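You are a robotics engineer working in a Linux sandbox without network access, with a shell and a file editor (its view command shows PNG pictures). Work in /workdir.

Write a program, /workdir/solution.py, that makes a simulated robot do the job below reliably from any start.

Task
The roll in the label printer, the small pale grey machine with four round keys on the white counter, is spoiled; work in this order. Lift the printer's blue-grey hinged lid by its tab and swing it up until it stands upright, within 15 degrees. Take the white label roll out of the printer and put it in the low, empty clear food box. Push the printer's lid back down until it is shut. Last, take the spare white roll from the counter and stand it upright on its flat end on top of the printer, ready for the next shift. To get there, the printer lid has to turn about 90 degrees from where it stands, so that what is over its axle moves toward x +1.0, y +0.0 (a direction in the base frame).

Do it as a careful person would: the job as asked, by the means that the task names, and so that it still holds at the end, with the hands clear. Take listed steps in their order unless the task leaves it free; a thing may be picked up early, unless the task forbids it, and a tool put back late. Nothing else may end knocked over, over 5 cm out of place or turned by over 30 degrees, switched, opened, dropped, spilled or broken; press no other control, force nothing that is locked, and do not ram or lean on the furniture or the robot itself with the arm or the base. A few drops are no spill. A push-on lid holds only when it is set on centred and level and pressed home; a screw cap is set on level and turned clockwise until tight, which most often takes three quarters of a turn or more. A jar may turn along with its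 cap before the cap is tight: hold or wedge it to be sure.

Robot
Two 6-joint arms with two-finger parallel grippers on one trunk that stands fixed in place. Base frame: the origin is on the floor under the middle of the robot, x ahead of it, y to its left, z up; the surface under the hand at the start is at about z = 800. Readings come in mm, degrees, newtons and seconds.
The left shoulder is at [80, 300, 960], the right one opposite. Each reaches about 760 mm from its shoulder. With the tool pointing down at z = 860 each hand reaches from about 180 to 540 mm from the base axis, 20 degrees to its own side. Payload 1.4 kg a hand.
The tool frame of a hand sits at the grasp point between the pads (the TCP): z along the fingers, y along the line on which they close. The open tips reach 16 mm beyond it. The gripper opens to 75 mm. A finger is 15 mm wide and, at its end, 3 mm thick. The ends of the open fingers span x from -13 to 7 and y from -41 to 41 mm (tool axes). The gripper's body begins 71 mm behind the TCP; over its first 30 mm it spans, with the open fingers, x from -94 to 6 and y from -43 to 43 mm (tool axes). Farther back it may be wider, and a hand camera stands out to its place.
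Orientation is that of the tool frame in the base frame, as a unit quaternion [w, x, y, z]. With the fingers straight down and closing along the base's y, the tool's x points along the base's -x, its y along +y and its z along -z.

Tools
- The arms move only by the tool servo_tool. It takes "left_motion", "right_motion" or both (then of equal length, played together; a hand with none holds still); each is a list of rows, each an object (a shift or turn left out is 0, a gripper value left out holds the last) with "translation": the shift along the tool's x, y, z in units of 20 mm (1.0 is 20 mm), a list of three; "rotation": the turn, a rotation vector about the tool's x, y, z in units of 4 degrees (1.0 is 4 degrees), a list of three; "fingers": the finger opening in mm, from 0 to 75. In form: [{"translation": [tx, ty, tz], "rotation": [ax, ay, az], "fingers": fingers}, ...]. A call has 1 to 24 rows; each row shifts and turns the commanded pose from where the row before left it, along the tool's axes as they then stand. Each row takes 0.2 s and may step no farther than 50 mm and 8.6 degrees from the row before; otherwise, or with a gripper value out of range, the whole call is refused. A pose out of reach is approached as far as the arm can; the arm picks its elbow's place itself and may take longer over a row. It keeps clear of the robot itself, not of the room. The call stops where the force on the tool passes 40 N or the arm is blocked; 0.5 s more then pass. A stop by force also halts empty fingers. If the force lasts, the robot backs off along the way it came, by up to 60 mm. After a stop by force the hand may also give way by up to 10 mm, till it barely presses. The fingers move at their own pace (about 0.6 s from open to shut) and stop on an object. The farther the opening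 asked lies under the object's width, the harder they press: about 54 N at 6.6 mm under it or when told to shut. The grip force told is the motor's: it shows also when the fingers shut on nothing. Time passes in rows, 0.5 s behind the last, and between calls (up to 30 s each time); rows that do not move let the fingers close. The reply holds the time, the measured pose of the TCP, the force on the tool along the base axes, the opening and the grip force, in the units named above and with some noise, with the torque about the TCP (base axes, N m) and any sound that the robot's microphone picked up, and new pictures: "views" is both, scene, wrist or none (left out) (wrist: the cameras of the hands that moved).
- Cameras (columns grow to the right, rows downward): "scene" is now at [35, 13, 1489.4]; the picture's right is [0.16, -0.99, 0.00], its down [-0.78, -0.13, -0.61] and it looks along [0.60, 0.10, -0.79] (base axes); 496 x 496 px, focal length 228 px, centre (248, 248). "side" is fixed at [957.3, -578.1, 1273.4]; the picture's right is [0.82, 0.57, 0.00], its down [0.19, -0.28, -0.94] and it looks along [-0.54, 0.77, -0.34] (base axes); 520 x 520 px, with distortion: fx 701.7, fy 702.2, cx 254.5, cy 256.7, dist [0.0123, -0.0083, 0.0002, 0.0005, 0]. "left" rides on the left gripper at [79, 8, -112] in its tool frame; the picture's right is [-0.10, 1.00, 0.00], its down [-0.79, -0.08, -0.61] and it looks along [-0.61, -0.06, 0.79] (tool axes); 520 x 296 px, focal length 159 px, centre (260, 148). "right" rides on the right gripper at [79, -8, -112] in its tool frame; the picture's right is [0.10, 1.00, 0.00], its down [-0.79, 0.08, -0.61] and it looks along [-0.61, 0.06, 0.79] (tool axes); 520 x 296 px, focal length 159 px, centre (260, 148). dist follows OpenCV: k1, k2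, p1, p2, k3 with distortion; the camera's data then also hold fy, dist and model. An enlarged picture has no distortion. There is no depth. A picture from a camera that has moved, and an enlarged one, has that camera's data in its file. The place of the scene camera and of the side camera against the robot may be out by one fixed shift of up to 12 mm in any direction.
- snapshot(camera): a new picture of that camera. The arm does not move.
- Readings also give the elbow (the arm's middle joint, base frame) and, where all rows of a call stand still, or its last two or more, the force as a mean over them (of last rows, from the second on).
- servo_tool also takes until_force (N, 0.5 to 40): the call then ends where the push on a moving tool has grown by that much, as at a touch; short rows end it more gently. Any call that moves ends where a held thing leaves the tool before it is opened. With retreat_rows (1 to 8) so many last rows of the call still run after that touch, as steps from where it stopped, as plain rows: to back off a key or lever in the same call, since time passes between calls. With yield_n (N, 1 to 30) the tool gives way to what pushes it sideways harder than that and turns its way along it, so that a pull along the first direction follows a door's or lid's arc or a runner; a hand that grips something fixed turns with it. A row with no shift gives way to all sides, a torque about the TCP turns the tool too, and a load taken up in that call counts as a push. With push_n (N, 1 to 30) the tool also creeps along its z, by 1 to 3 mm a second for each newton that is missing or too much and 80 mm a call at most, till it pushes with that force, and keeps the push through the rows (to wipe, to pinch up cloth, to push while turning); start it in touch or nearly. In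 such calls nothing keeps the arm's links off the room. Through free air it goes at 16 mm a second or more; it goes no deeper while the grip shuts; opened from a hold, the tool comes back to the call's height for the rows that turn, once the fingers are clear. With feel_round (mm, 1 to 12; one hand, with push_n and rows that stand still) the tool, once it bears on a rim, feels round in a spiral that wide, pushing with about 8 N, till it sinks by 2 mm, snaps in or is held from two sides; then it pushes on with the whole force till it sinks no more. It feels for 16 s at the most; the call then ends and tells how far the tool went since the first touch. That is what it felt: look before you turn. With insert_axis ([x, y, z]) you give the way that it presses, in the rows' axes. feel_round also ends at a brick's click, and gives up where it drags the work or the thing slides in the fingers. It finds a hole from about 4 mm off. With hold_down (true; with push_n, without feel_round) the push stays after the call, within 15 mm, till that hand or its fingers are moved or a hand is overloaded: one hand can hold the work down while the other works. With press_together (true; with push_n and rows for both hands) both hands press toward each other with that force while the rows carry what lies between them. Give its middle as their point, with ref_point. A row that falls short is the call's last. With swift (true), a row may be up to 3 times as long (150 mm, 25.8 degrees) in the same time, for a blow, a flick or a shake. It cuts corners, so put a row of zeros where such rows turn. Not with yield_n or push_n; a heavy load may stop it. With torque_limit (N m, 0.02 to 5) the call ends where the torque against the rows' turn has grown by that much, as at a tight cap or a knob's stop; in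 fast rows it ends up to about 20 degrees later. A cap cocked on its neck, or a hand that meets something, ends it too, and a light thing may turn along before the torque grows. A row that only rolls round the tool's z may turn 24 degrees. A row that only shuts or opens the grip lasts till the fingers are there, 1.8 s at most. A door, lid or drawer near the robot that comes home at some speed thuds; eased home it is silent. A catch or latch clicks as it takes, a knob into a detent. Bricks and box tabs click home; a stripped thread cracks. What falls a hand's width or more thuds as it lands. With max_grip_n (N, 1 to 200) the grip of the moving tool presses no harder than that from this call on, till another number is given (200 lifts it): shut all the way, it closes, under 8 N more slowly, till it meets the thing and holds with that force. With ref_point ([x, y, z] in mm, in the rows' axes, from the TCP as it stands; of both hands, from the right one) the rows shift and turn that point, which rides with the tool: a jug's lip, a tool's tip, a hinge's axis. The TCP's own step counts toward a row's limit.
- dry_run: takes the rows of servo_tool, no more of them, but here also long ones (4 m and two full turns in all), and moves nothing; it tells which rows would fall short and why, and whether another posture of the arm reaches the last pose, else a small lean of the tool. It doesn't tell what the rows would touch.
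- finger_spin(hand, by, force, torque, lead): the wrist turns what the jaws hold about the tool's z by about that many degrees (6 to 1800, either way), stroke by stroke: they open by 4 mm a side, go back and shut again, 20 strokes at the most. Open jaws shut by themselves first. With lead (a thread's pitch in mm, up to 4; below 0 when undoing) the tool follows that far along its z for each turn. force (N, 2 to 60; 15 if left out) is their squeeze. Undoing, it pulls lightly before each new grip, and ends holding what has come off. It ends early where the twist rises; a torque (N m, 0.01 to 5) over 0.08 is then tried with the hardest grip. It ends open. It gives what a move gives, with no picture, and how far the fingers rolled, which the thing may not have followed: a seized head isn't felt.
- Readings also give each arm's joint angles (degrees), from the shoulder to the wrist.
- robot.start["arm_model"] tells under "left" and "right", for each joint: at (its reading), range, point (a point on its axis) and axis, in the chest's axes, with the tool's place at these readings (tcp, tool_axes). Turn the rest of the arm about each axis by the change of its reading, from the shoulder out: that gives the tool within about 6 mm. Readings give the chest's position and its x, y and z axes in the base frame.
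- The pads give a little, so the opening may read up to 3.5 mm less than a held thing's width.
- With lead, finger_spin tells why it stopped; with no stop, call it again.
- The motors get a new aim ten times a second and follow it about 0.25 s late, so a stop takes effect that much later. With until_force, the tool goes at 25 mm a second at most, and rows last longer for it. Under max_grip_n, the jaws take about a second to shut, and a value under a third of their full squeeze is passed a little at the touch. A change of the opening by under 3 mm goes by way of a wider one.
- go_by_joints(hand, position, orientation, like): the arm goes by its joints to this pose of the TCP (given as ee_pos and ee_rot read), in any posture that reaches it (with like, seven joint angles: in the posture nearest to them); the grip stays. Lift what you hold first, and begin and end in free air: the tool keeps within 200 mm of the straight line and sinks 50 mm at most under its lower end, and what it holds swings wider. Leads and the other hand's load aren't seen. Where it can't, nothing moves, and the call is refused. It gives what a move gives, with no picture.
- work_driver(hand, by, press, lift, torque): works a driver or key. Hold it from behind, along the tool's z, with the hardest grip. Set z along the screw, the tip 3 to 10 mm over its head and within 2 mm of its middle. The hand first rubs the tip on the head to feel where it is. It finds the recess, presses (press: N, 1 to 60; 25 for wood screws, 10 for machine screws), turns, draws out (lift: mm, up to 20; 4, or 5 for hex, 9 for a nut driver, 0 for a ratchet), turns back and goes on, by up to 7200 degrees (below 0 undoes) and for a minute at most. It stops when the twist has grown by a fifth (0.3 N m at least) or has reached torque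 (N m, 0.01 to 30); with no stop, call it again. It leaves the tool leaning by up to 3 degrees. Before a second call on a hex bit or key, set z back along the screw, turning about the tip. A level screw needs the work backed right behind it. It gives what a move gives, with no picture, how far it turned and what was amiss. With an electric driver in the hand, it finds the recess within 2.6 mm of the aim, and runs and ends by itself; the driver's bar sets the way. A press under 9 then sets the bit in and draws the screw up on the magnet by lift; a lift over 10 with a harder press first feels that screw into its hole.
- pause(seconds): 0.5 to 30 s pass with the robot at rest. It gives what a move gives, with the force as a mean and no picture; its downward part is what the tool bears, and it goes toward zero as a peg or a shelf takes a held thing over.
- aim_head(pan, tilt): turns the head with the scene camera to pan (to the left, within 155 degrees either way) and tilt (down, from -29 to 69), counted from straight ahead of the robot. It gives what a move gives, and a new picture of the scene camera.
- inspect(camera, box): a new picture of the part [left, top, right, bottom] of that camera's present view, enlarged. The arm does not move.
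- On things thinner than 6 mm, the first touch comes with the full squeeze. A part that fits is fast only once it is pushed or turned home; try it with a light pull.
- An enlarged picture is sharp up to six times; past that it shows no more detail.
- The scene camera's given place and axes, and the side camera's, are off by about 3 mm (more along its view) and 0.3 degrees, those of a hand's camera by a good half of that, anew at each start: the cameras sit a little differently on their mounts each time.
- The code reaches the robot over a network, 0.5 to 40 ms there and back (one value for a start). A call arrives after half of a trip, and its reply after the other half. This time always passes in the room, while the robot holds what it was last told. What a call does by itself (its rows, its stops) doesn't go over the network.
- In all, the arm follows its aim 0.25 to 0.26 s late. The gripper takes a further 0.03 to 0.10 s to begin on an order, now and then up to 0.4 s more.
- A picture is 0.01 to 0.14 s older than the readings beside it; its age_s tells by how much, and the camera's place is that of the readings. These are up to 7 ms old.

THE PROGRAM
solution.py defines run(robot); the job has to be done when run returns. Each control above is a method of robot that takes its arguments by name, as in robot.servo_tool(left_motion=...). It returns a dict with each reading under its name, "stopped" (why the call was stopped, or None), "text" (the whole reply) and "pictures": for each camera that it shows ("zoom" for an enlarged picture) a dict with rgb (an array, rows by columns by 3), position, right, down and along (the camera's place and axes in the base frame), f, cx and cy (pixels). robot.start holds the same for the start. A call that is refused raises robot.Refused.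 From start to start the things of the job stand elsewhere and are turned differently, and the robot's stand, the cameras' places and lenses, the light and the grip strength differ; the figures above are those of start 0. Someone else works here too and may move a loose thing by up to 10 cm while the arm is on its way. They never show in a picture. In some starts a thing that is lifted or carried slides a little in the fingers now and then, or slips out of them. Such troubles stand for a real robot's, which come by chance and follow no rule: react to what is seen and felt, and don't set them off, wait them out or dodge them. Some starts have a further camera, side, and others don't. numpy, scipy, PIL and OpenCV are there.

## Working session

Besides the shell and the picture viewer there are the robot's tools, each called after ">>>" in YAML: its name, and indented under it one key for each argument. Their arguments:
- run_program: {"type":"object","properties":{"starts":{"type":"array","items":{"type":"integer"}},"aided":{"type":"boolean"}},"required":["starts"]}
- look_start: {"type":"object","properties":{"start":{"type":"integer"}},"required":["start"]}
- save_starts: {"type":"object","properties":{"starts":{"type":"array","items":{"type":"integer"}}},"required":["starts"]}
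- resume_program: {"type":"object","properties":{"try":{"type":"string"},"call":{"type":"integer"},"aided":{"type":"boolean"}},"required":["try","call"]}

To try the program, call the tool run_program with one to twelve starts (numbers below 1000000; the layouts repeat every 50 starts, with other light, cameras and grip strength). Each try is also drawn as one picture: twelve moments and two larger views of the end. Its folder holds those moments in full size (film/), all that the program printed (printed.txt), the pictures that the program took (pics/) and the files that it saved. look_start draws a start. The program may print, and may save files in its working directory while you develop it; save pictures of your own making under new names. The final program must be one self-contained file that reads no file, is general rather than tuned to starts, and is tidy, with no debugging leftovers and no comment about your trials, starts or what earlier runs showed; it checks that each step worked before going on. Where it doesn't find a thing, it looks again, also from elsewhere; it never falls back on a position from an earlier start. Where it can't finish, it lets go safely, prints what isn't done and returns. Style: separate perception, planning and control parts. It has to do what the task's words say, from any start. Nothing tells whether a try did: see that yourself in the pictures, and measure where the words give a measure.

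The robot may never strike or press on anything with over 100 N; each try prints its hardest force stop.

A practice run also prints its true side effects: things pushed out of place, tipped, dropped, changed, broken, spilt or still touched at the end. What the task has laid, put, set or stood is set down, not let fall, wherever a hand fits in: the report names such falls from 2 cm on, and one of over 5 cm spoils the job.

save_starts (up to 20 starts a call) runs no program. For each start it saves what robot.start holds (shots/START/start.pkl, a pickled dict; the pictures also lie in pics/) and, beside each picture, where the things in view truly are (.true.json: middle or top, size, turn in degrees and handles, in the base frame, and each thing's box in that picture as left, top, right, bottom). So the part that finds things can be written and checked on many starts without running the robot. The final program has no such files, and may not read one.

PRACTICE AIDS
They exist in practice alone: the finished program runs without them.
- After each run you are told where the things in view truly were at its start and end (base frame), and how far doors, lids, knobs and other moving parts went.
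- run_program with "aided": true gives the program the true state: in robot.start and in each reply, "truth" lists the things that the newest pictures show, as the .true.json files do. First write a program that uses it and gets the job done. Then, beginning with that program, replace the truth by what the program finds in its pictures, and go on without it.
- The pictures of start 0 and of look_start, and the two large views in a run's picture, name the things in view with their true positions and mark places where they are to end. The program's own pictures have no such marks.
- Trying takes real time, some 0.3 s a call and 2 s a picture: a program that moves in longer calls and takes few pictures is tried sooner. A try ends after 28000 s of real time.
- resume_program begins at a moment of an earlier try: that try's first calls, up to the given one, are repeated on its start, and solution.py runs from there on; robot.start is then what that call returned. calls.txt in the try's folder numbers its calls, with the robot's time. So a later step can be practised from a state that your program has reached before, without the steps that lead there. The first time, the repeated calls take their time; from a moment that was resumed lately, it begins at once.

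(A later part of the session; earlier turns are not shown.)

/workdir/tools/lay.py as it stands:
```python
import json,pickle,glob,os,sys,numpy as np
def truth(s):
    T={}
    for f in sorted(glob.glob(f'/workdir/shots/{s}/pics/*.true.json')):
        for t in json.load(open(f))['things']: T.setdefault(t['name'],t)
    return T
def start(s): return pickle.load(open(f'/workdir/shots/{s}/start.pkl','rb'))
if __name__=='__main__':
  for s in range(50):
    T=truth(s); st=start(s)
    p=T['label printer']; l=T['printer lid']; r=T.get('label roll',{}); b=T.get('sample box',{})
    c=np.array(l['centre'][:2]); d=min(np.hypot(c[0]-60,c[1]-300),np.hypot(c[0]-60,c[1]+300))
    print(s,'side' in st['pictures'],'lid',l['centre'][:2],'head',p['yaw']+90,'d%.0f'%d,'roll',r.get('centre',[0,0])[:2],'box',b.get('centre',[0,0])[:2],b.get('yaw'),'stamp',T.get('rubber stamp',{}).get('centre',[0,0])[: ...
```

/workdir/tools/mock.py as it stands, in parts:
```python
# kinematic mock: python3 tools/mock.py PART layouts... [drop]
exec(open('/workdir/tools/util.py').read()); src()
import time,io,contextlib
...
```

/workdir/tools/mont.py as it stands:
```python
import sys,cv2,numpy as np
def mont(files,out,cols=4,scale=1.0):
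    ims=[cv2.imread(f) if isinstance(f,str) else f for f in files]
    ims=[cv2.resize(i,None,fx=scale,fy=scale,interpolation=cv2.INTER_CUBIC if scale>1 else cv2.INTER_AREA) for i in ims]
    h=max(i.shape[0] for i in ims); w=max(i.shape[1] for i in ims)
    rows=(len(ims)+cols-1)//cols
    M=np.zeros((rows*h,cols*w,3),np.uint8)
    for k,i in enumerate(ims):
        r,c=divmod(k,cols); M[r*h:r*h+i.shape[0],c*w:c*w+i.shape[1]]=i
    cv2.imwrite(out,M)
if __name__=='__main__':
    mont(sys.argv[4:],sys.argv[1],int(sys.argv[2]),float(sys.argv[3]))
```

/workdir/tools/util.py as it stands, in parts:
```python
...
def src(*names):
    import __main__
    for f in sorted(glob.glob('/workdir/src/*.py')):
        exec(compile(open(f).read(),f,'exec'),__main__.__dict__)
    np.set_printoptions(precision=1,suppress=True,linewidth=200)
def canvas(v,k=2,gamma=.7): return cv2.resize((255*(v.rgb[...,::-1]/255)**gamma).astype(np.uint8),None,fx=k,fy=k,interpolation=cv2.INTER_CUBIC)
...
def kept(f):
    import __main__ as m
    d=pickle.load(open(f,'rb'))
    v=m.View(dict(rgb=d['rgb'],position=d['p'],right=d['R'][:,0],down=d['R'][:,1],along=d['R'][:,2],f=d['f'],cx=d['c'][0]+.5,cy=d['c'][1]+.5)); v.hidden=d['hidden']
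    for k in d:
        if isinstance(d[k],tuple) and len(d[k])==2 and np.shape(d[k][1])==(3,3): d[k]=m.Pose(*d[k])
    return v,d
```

View /workdir/runs/015_start44/film.png

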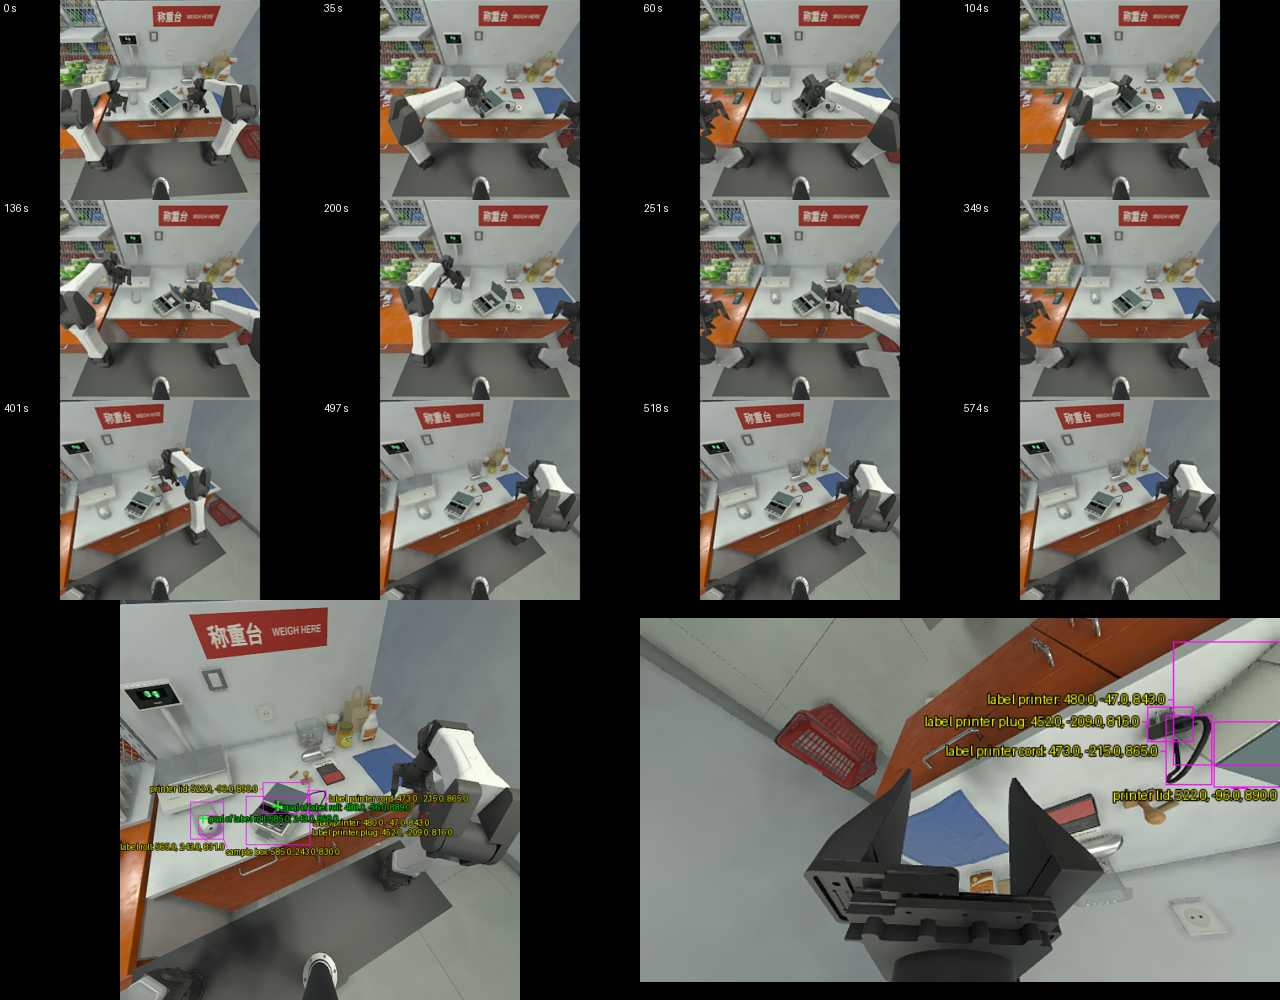

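```bash
cd /workdir; cat > tools/show.py <<'E'
exec(open('/workdir/tools/util.py').read()); src()
ims=[]
for f in sys.argv[1:]:
    v,d=kept('/workdir/runs/'+f.replace(':','/v').replace('_','_start')+'.pkl'); im=canvas(v,1)
    im=cv2.copyMakeBorder(im,0,max(0,500-im.shape[0]),0,max(0,520-im.shape[1]),0)[:500,:520]; cv2.putText(im,f,(4,14),0,.5,(0,0,255)); ims.append(im)
while len(ims)%3: ims.append(0*ims[0])
cv2.imwrite('/workdir/view/a.png',np.vstack([np.hstack(ims[i:i+3]) for i in range(0,len(ims),3)]))
E
python3 tools/show.py 015_44:139 015_44:142 015_44:154 015_44:009 015_44:010 015_44:155; python3 - <<'E'
import sys; sys.path.insert(0,'/workdir/tools')
from lay import truth
import numpy as np
for s in range(50):
    T=truth(s); r=np.array(T['label roll']['centre']); 
    if 'label printer plug' in T or 'label printer cord' in T:
        print(s,int(T['label printer']['yaw']),r[:2].astype(int),[ (k[14:],np.array(T[k]['centre']).astype(int).tolist()) for k in T if k.startswith('label printer ')])
print(truth(44).get('label printer cord'),truth(44).get('label printer plug'))
E
```

```text
1 -166 [ 502 -339] [('cord', [433, -159, 819]), ('plug', [525, -182, 821])]
3 -89 [ 519 -187] [('cord', [700, -113, 820])]
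4 -90 [ 534 -211] [('cord', [694, -99, 812])]
6 -120 [ 449 -230] [('cord', [756, -114, 818])]
8 -83 [ 456 -252] [('cord', [689, -94, 812])]
10 -81 [ 602 -279] [('cord', [776, -200, 812])]
12 -99 [ 417 -243] [('cord', [624, -121, 818])]
16 -104 [ 440 -270] [('plug', [506, -207, 821]), ('cord', [492, -157, 837])]
17 -94 [ 461 -340] [('cord', [788, -188, 812])]
19 -141 [ 499 -253] [('plug', [573, -192, 821]), ('cord', [597, -164, 813])]
20 -101 [ 419 -300] [('cord', [647, -101, 814])]
21 -85 [ 466 -128] [('cord', [706, -94, 813])]
23 -119 [ 487 -187] [('cord', [692, -104, 814])]
29 -140 [ 368 -143] [('cord', [628, -36, 816])]
31 -126 [ 444 -309] [('cord', [508, -157, 818]), ('plug', [567, -193, 821])]
33 -107 [ 504 -234] [('cord', [794, -146, 814])]
35 -103 [ 357 -204] [('cord', [629, -120, 818])]
38 -107 [ 412 -341] [('cord', [670, -95, 812])]
40 -90 [ 519 -178] [('cord', [694, -149, 812])]
41 -98 [ 592 -225] [('cord', [714, -144, 813])]
42 -118 [ 422 -305] [('plug', [537, -189, 820]), ('cord', [507, -145, 815])]
44 -143 [ 440 -323] [('cord', [469, -244, 844]), ('plug', [472, -244, 821])]
46 -87 [ 354 -245] [('cord', [651, -65, 813])]
49 -165 [ 423 -134] [('cord', [423, -126, 842]), ('plug', [475, -94, 821])]
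{'name': 'label printer cord', 'centre': [469.0, -244.0, 844.0], 'corners': [[514.0, -207.0, 829.0], [466.0, -176.0, 819.0], [407.0, -261.0, 843.0], [472.0, -298.0, 872.0]], 'top_z': 872.0} {'name': 'label printer plug', 'centre': [472.0, -244.0, 821.0], 'size': [36.0, 40.0, 43.0], 'yaw': -90.0, 'tilt': 12, 'foot_top_z': [796.0, 846.0]}
```

View /workdir/view/a.png

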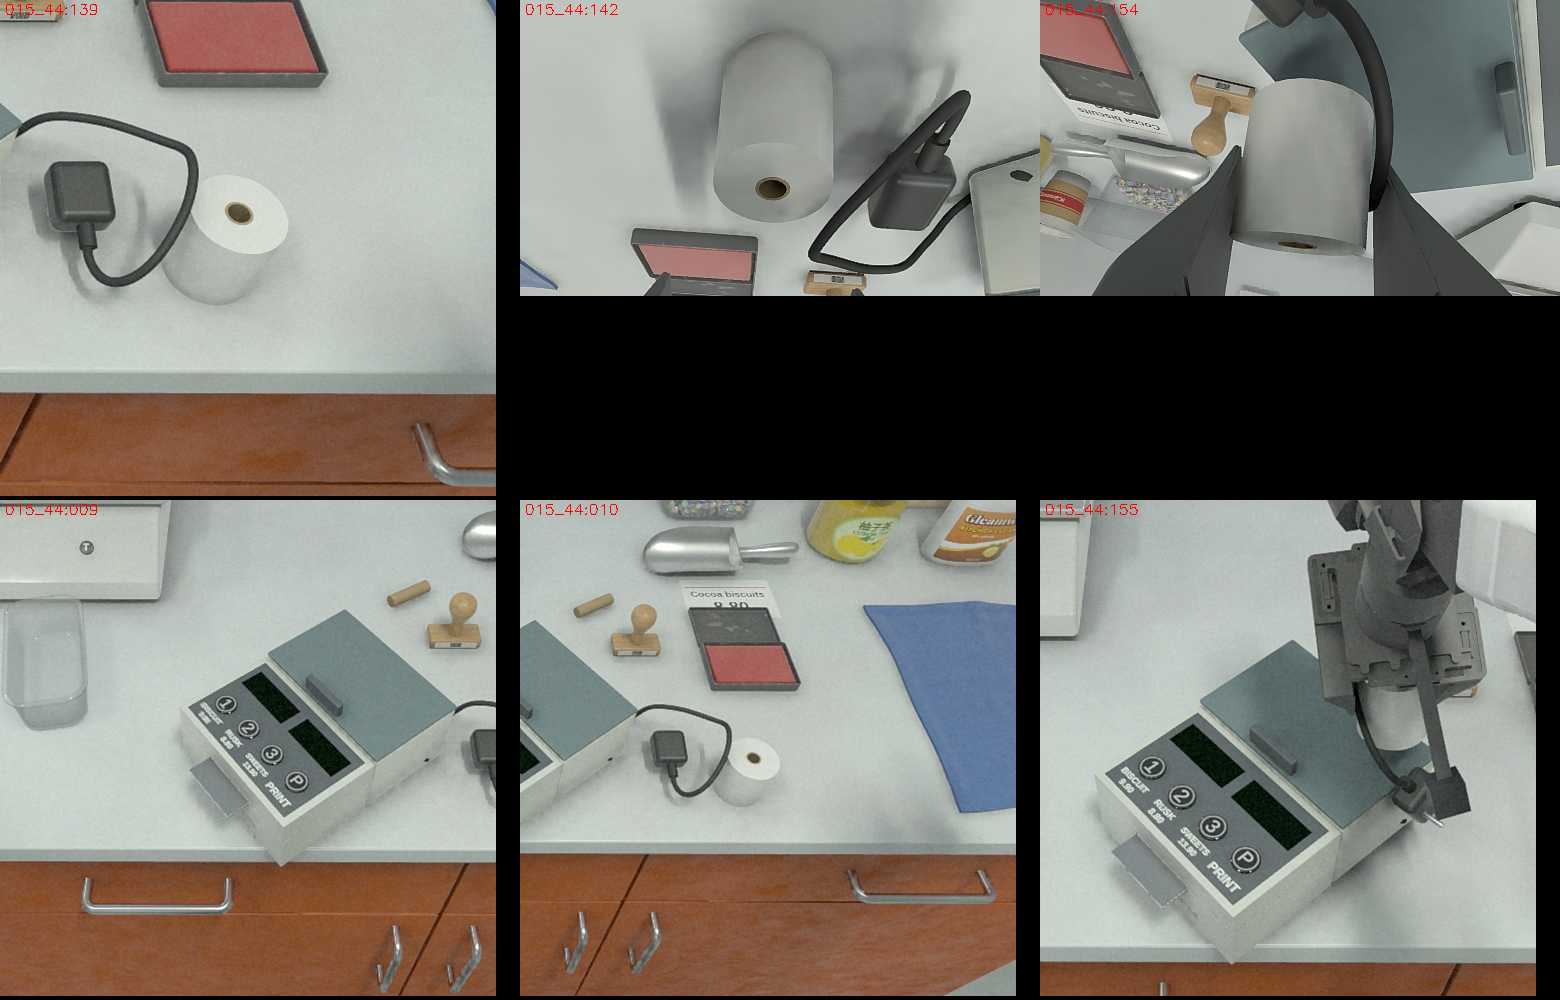

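```bash
cd /workdir && wc -l src/*.py dev/*.py tools/* && cat b.sh && cat src/00_head.py src/10_things.py
```

```text
   252 src/00_head.py
    92 src/10_things.py
   214 src/20_see.py
   231 src/21_shapes.py
   288 src/30_plan.py
   134 src/31_rolls.py
   161 src/40_ctl.py
   571 src/50_job.py
    44 dev/base.py
    24 dev/e1.py
    21 dev/e2.py
    29 dev/e3.py
    24 dev/e4.py
    25 dev/e5.py
    22 dev/e6.py
    14 dev/e7.py
    43 dev/kin.py
   101 dev/trace.py
    77 dev/vis.py
    30 dev/xlib.py
    13 tools/lay.py
     3 tools/lg.sh
   107 tools/mock.py
    12 tools/mont.py
     4 tools/par.sh
     7 tools/show.py
    13 tools/summ.py
    32 tools/t_match.py
    14 tools/t_panel.py
    43 tools/util.py
  2645 total
#!/bin/bash
cd /workdir; cat src/*.py "$@" > solution.py; python3 -m py_compile solution.py
"""Change the roll of a label printer with two arms.

Parts: geometry and kinematics, perception, planning, control, and the job itself.
Lengths are in mm and angles in degrees. The world frame is the base frame as the scene
camera sees it; each arm is calibrated into that frame by looking at the printer's key panel.
"""
import copy
import math
from collections import namedtuple

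import cv2
import numpy as np
from scipy.optimize import least_squares
from scipy.spatial.transform import Rotation


class Trouble(Exception):
    """A step could not be done."""


# ======================================================================================
# Geometry
# ======================================================================================

X, Y, Z = np.eye(3)
SIDES = {"left": 1, "right": -1}


def vec(*values):
    return np.array(values, float)


def points_of(x, y, z):
    return np.stack(np.broadcast_arrays(x, y, z), -1).astype(float)


def unit(v):
    return v / (np.linalg.norm(v, axis=-1, keepdims=True) + 1e-12)


def turn(rotvec):
    """Rotation matrices from rotation vectors in degrees."""
    rotvec = np.asarray(rotvec, float)
    flat = Rotation.from_rotvec(rotvec.reshape(-1, 3), degrees=True).as_matrix()
    return flat.reshape(rotvec.shape[:-1] + (3, 3))


def about(axis, angle):
    """Rotation matrices about one axis, for an array of angles."""
    angle, cross = np.radians(angle)[..., None, None], np.cross(np.eye(3), axis)
    return np.eye(3) + np.sin(angle) * cross + (1 - np.cos(angle)) * (cross @ cross)


def facing(axis, toward):
    """Axes with z along the axis and x as near as can be to a direction."""
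    y = unit(np.cross(axis, toward))
    return np.stack(np.broadcast_arrays(np.cross(y, axis), y, axis), -1)


def rotvec_of(R):
    return Rotation.from_matrix(R).as_rotvec(degrees=True)


def apply(R, v):
    return np.einsum("...ij,...j->...i", R, v)


def bearing(v):
    return np.degrees(np.arctan2(v[..., 1], v[..., 0]))


class Pose(namedtuple("Pose", "p R")):
    """A rigid frame, or an array of frames."""

    def __mul__(self, other):
        return Pose(self.at(other.p), self.R @ other.R)

    def inverse(self):
        back = np.swapaxes(self.R, -1, -2)
        return Pose(-apply(back, self.p), back)

    def at(self, point):
        return self.p + apply(self.R, point)

    def local(self, point):
        return self.inverse().at(point)

    def carry(self, points):
        """A list of points placed by every frame of the array."""
        return self.p[..., None, :] + points @ np.swapaxes(self.R, -1, -2)

    def shifted(self, shift):
        return Pose(self.p + shift, self.R)

    def pick(self, index):
        return Pose(self.p[index], self.R[index])

    def toward(self, other, share):
        return Pose(self.p + (other.p - self.p) * share,
                    self.R @ turn(rotvec_of(self.R.T @ other.R) * share))

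    def gap(self, other):
        """Distance and angle to another frame."""
        return np.linalg.norm(other.p - self.p), np.linalg.norm(rotvec_of(self.R.T @ other.R))


WORLD = Pose(np.zeros(3), np.eye(3))


def stack(poses):
    return Pose(np.array([q.p for q in poses]), np.array([q.R for q in poses]))


def unstack(poses):
    return [Pose(p, R) for p, R in zip(*poses)]


def standing(x, y, z, heading=0.0):
    """Upright frames."""
    x, y, z, heading = np.broadcast_arrays(x, y, z, heading)
    return Pose(points_of(x, y, z), about(Z, heading))


def levelled(pose):
    return standing(*pose.p, bearing(pose.R[:, 0]))


def tool_axes(heading, tilt, roll=0.0):
    """The tool pointing down, then tilted toward the heading, then rolled about itself."""
    return about(Z, heading) @ about(-Y, tilt) @ np.diag([-1.0, 1.0, -1.0]) @ about(Z, roll)


# ======================================================================================
# Kinematics
# ======================================================================================

UPPER_ARM, FOREARM, FOREARM_BEND, WRIST_LINK = 264.0, 252.2, math.radians(13.76), 74.0
SHOULDER_OFFSET, HAND_LENGTH, HAND_OFFSET = 20.0, 166.4, 44.0
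JOINT_LOW = vec(-148, -88, 2, -88, 2, -118)
JOINT_HIGH = vec(173, 118, 175, 88, 178, 118)
LEAST_ELBOW = 19.0


def arm_foot(side):
    return vec(60, 300 * SIDES[side], 960)


def arm_plane(azimuth):
    """The normal of the arm's plane, and the direction in it at an angle from straight up."""
    out = np.stack([np.cos(azimuth), np.sin(azimuth), 0 * azimuth], -1)
    return np.cross(Z, out), lambda a: np.sin(a)[..., None] * out + np.cos(a)[..., None] * Z


def skeleton(side, joints):
    """Shoulder, elbow, wrist pitch and wrist yaw points, and the tool's pose."""
    sign, q = SIDES[side], np.moveaxis(np.radians(joints), -1, 0)
    normal, along = arm_plane(-sign * q[0])
    pitch = q[1] + q[2] + q[3]
    shoulder = arm_foot(side) + SHOULDER_OFFSET * along(0 * pitch + math.pi / 2)
    elbow = shoulder + UPPER_ARM * along(q[1])
    wrist = elbow + FOREARM * along(q[1] + q[2] - FOREARM_BEND)
    hand = wrist + WRIST_LINK * along(pitch)
    yaw, roll = (sign * (q[4] - math.pi / 2))[..., None], (-sign * q[5])[..., None]
    z, under = np.cos(yaw) * along(pitch) + np.sin(yaw) * normal, along(pitch + math.pi / 2)
    x = np.cos(roll) * under + np.sin(roll) * np.cross(z, under)
    tool = Pose(hand + HAND_LENGTH * z + HAND_OFFSET * x, np.stack([x, np.cross(z, x), z], -1))
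    return np.stack([shoulder, elbow, wrist, hand], -2), tool


def forward(side, joints):
    return skeleton(side, joints)[1]


def inverse(side, tool):
    """Joint angles for tool poses, and how many mm the arm could still stretch."""
    sign, x, z = SIDES[side], tool.R[..., :, 0], tool.R[..., :, 2]
    hand = tool.p - HAND_LENGTH * z - HAND_OFFSET * x - arm_foot(side)
    azimuth = np.arctan2(hand[..., 1], hand[..., 0])
    normal, along = arm_plane(azimuth)
    outward = (z * along(0 * azimuth + math.pi / 2)).sum(-1)
    pitch = (np.arctan2(outward, z[..., 2]) + math.pi / 4) % (2 * math.pi) - math.pi / 4
    out = np.hypot(hand[..., 0], hand[..., 1]) - SHOULDER_OFFSET - WRIST_LINK * np.sin(pitch)
    up = hand[..., 2] - WRIST_LINK * np.cos(pitch)
    span = np.hypot(out, up)
    bend = np.arccos(np.clip((span ** 2 - UPPER_ARM ** 2 - FOREARM ** 2) / (2 * UPPER_ARM * FOREARM), -1, 1))
    lean = np.arctan2(out, up) - np.arctan2(FOREARM * np.sin(bend), UPPER_ARM + FOREARM * np.cos(bend))
    under = along(pitch + math.pi / 2)
    roll = np.arctan2((x * np.cross(z, under)).sum(-1), (x * under).sum(-1))
    yaw = math.pi / 2 + sign * np.arcsin(np.clip((z * normal).sum(-1), -1, 1))
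    elbow = bend + FOREARM_BEND
    joints = np.stack([-sign * azimuth, lean, elbow, pitch - lean - elbow, yaw, -sign * roll], -1)
    return np.degrees(joints), UPPER_ARM + FOREARM - span


def within_reach(side, tool):
    """The pose itself, or one near it that the arm can take."""
    joints = inverse(side, tool)[0]
    lack = max(0.0, LEAST_ELBOW - joints[2])
    return forward(side, np.clip(joints + lack * vec(0, -0.5, 1, -0.5, 0, 0), JOINT_LOW, JOINT_HIGH))


class ArmModel:
    """Maps an arm's readings to the world: joint offsets, a shift, and sag at the shoulder."""

    PRIOR_MEAN = vec(0, 0, 0, 0, 0, 0, 0, 0, 0, 0.7)
    PRIOR_SPREAD = vec(0.7, 0.7, 1.0, 2.5, 2.0, 2.5, 14, 14, 8, 0.4)

    def __init__(self, side):
        self.side, self.errors, self.sightings = side, self.PRIOR_MEAN.copy(), []

    @staticmethod
    def _offsets(joints, errors):
        links = np.cumsum(np.radians(joints[..., 1:4]), -1) - vec(0, FOREARM_BEND, 0)
        load = np.sin(links) @ vec(0.45, 0.35, 0.2)
        return errors[:6] + (errors[9] * load)[..., None] * vec(0, 1, 0, 0, 0, 0)

    def pose(self, joints, errors=None):
        errors = self.errors if errors is None else errors
        return forward(self.side, joints + self._offsets(joints, errors)).shifted(errors[6:9])

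    def joints(self, tool):
        """Joint readings that put the tool at world poses, and the stretch left."""
        joints, spare = inverse(self.side, tool.shifted(-self.errors[6:9]))
        return joints - self._offsets(joints, self.errors), spare

    def freedom(self, tool):
        """How far the poses are from the arm's limits, in degrees or mm; negative beyond them."""
        joints, spare = self.joints(tool)
        inside = np.minimum(joints - JOINT_LOW, JOINT_HIGH - joints).min(-1)
        return np.minimum(inside, spare * 0.5 - 1)

    def to_world(self, reading):
        return self.pose(inverse(self.side, reading)[0])

    def to_reading(self, tool):
        return forward(self.side, self.joints(tool)[0])

    def learn(self, reading, in_tool, in_world, covariance):
        """Refit to one more sighting of a landmark, known in the world and seen from the tool."""
        weight = np.linalg.inv(np.linalg.cholesky(covariance + np.diag([0.6] * 3 + [0.25] * 3) ** 2))
        self.sightings.append((inverse(self.side, reading)[0], in_tool, in_world, weight))
        fit = least_squares(self._misfit, self.errors, loss="soft_l1", f_scale=2.0, x_scale=self.PRIOR_SPREAD)
        self.errors = fit.x

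    def _misfit(self, errors):
        parts = [(errors - self.PRIOR_MEAN) / self.PRIOR_SPREAD]
        for joints, in_tool, in_world, weight in self.sightings:
            off = in_world.inverse() * self.pose(joints, errors) * in_tool
            parts.append(weight @ np.concatenate([off.p, rotvec_of(off.R)]))
        return np.concatenate(parts)


# ======================================================================================
# The things of the job
# ======================================================================================

COUNTER = 800.0
CLUTTER_HEIGHT = 80.0

# The printer's frame: origin in the middle of its key panel, x toward the hinge, z up.
PANEL_HEIGHT = COUNTER + 85.0
HINGE = vec(166, 0, 3)
PRINTER_MIDDLE = vec(43, 0, 0)
HALF_WIDTH = 85.0
FRONT, BAY_START, OUTLET_FRONT = -56.0, 55.0, -80.0
PANEL = (-49.1, 48.4, 78.0)                 # the dark plate: from x, to x, half width
DISPLAY = (12.6, 37.8, 5.3, 70.9)           # each window: from x, to x, from |y|, to |y|
KEY_X, KEY_YS, KEY_TOP = -17.0, (-56.25, -18.75, 18.75, 56.25), 3.3
KEY_RING = (8.1, 10.35)
BAY_FRONT, BAY_BACK, BAY_SIDE = 60.0, 160.0, 79.0
BAY_FLOOR, SHELF_TOP, SHELF_EDGE = -50.0, -39.5, 31.5      # a shelf lies at each end of the roll
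CRADLE = Pose(vec(110.5, 0, -46), about(X, -90.0))      # a roll's frame has z along its axis

# The lid's frame: origin on the hinge, axes as the printer's while the lid is shut.
LID_LENGTH, LID_UNDER, LID_TOP = 110.0, -3.0, 1.0
TAB_X, TAB_HALF_THICK, TAB_HALF_WIDTH, TAB_TOP = -104.0, 4.0, 25.0, 20.0
UPRIGHT = 90.0

ROLL_RADIUS, ROLL_LENGTH, CORE_RADIUS = 27.0, 58.0, 8.0

# The box's frame: origin in the middle of its foot, x along its length. Half length, half width, height.
BOX_RIM, BOX_MOUTH, BOX_FOOT = vec(81, 45, 60), vec(76, 40, 60), vec(69, 34, 2)
BOX_CORNER, BOX_FLOOR = 19.0, 4.0

# The hand, in the tool's frame.
OPEN = 75.0
HAND_CAMERA = vec(79, 0, -112)
FINGER_OUTLINE = [(6.5, 14, 3), (-7, 14, 3), (-20, 0, 4.5), (-33, -15, 6), (-50, -34, 14), (-80, -52, 22),
                  (-96, -57, 25), (-96, -68, 25), (6.5, -68, 25), (6.5, -54, 24), (6.5, -15, 6)]  # x, z, thickness


def resting_rolls(x, y, level, heading=None):
    """Rolls on a level surface: standing, or lying with their axis along a heading."""
    if heading is None:
        return standing(x, y, level + ROLL_LENGTH / 2)
    return standing(x, y, level + ROLL_RADIUS, heading) * Pose(np.zeros(3), about(Y, 90.0))


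def block_corners(low, high):
    return np.array([(x, y, z) for x in (low[0], high[0]) for y in (low[1], high[1]) for z in (low[2], high[2])], float)


def region(centre, reach, height=ROLL_LENGTH):
    """Corners of a square on a level surface, and of the space above it."""
    return centre + block_corners((-reach, -reach, 0), (reach, reach, height))


def is_upright(roll):
    return abs(roll.R[2, 2]) > 0.95


def foot_of(roll):
    return roll.p - (ROLL_LENGTH / 2 if is_upright(roll) else ROLL_RADIUS) * Z


def over_printer(printer, points, start=FRONT, end=HINGE[0]):
    x, y, _ = np.moveaxis(printer.local(points), -1, 0)
    return (start < x) & (x < end) & (abs(y) < HALF_WIDTH)


def over_box(box, points):
    return (abs(box.local(points)[..., :2]) < BOX_MOUTH[:2]).all(-1)


def in_bay(printer, point):
    return over_printer(printer, point, BAY_START) and COUNTER + 6 < point[2] < PANEL_HEIGHT


def same_place(first, second, axis):
    """Whether a thing has neither moved nor turned the given axis of its own."""
    return np.linalg.norm((first.p - second.p)[:2]) < 8 and abs(first.R[:, axis] @ second.R[:, axis]) > 0.99


def lid_frame(printer, angle):
    angle = np.asarray(angle, float)
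    return printer * Pose(HINGE + 0 * angle[..., None], about(Y, angle))


PRINTER_CORNERS = block_corners((OUTLET_FRONT, -HALF_WIDTH, COUNTER - PANEL_HEIGHT), (HINGE[0], HALF_WIDTH, KEY_TOP))
FRONT_CORNERS = block_corners((FRONT, -HALF_WIDTH, COUNTER - PANEL_HEIGHT), (BAY_FRONT, HALF_WIDTH, 0))
LID_CORNERS = block_corners((-LID_LENGTH, -HALF_WIDTH, LID_UNDER), (0, HALF_WIDTH, TAB_TOP))
BOX_CORNERS = block_corners(-BOX_RIM * vec(1, 1, 0), BOX_RIM)
```

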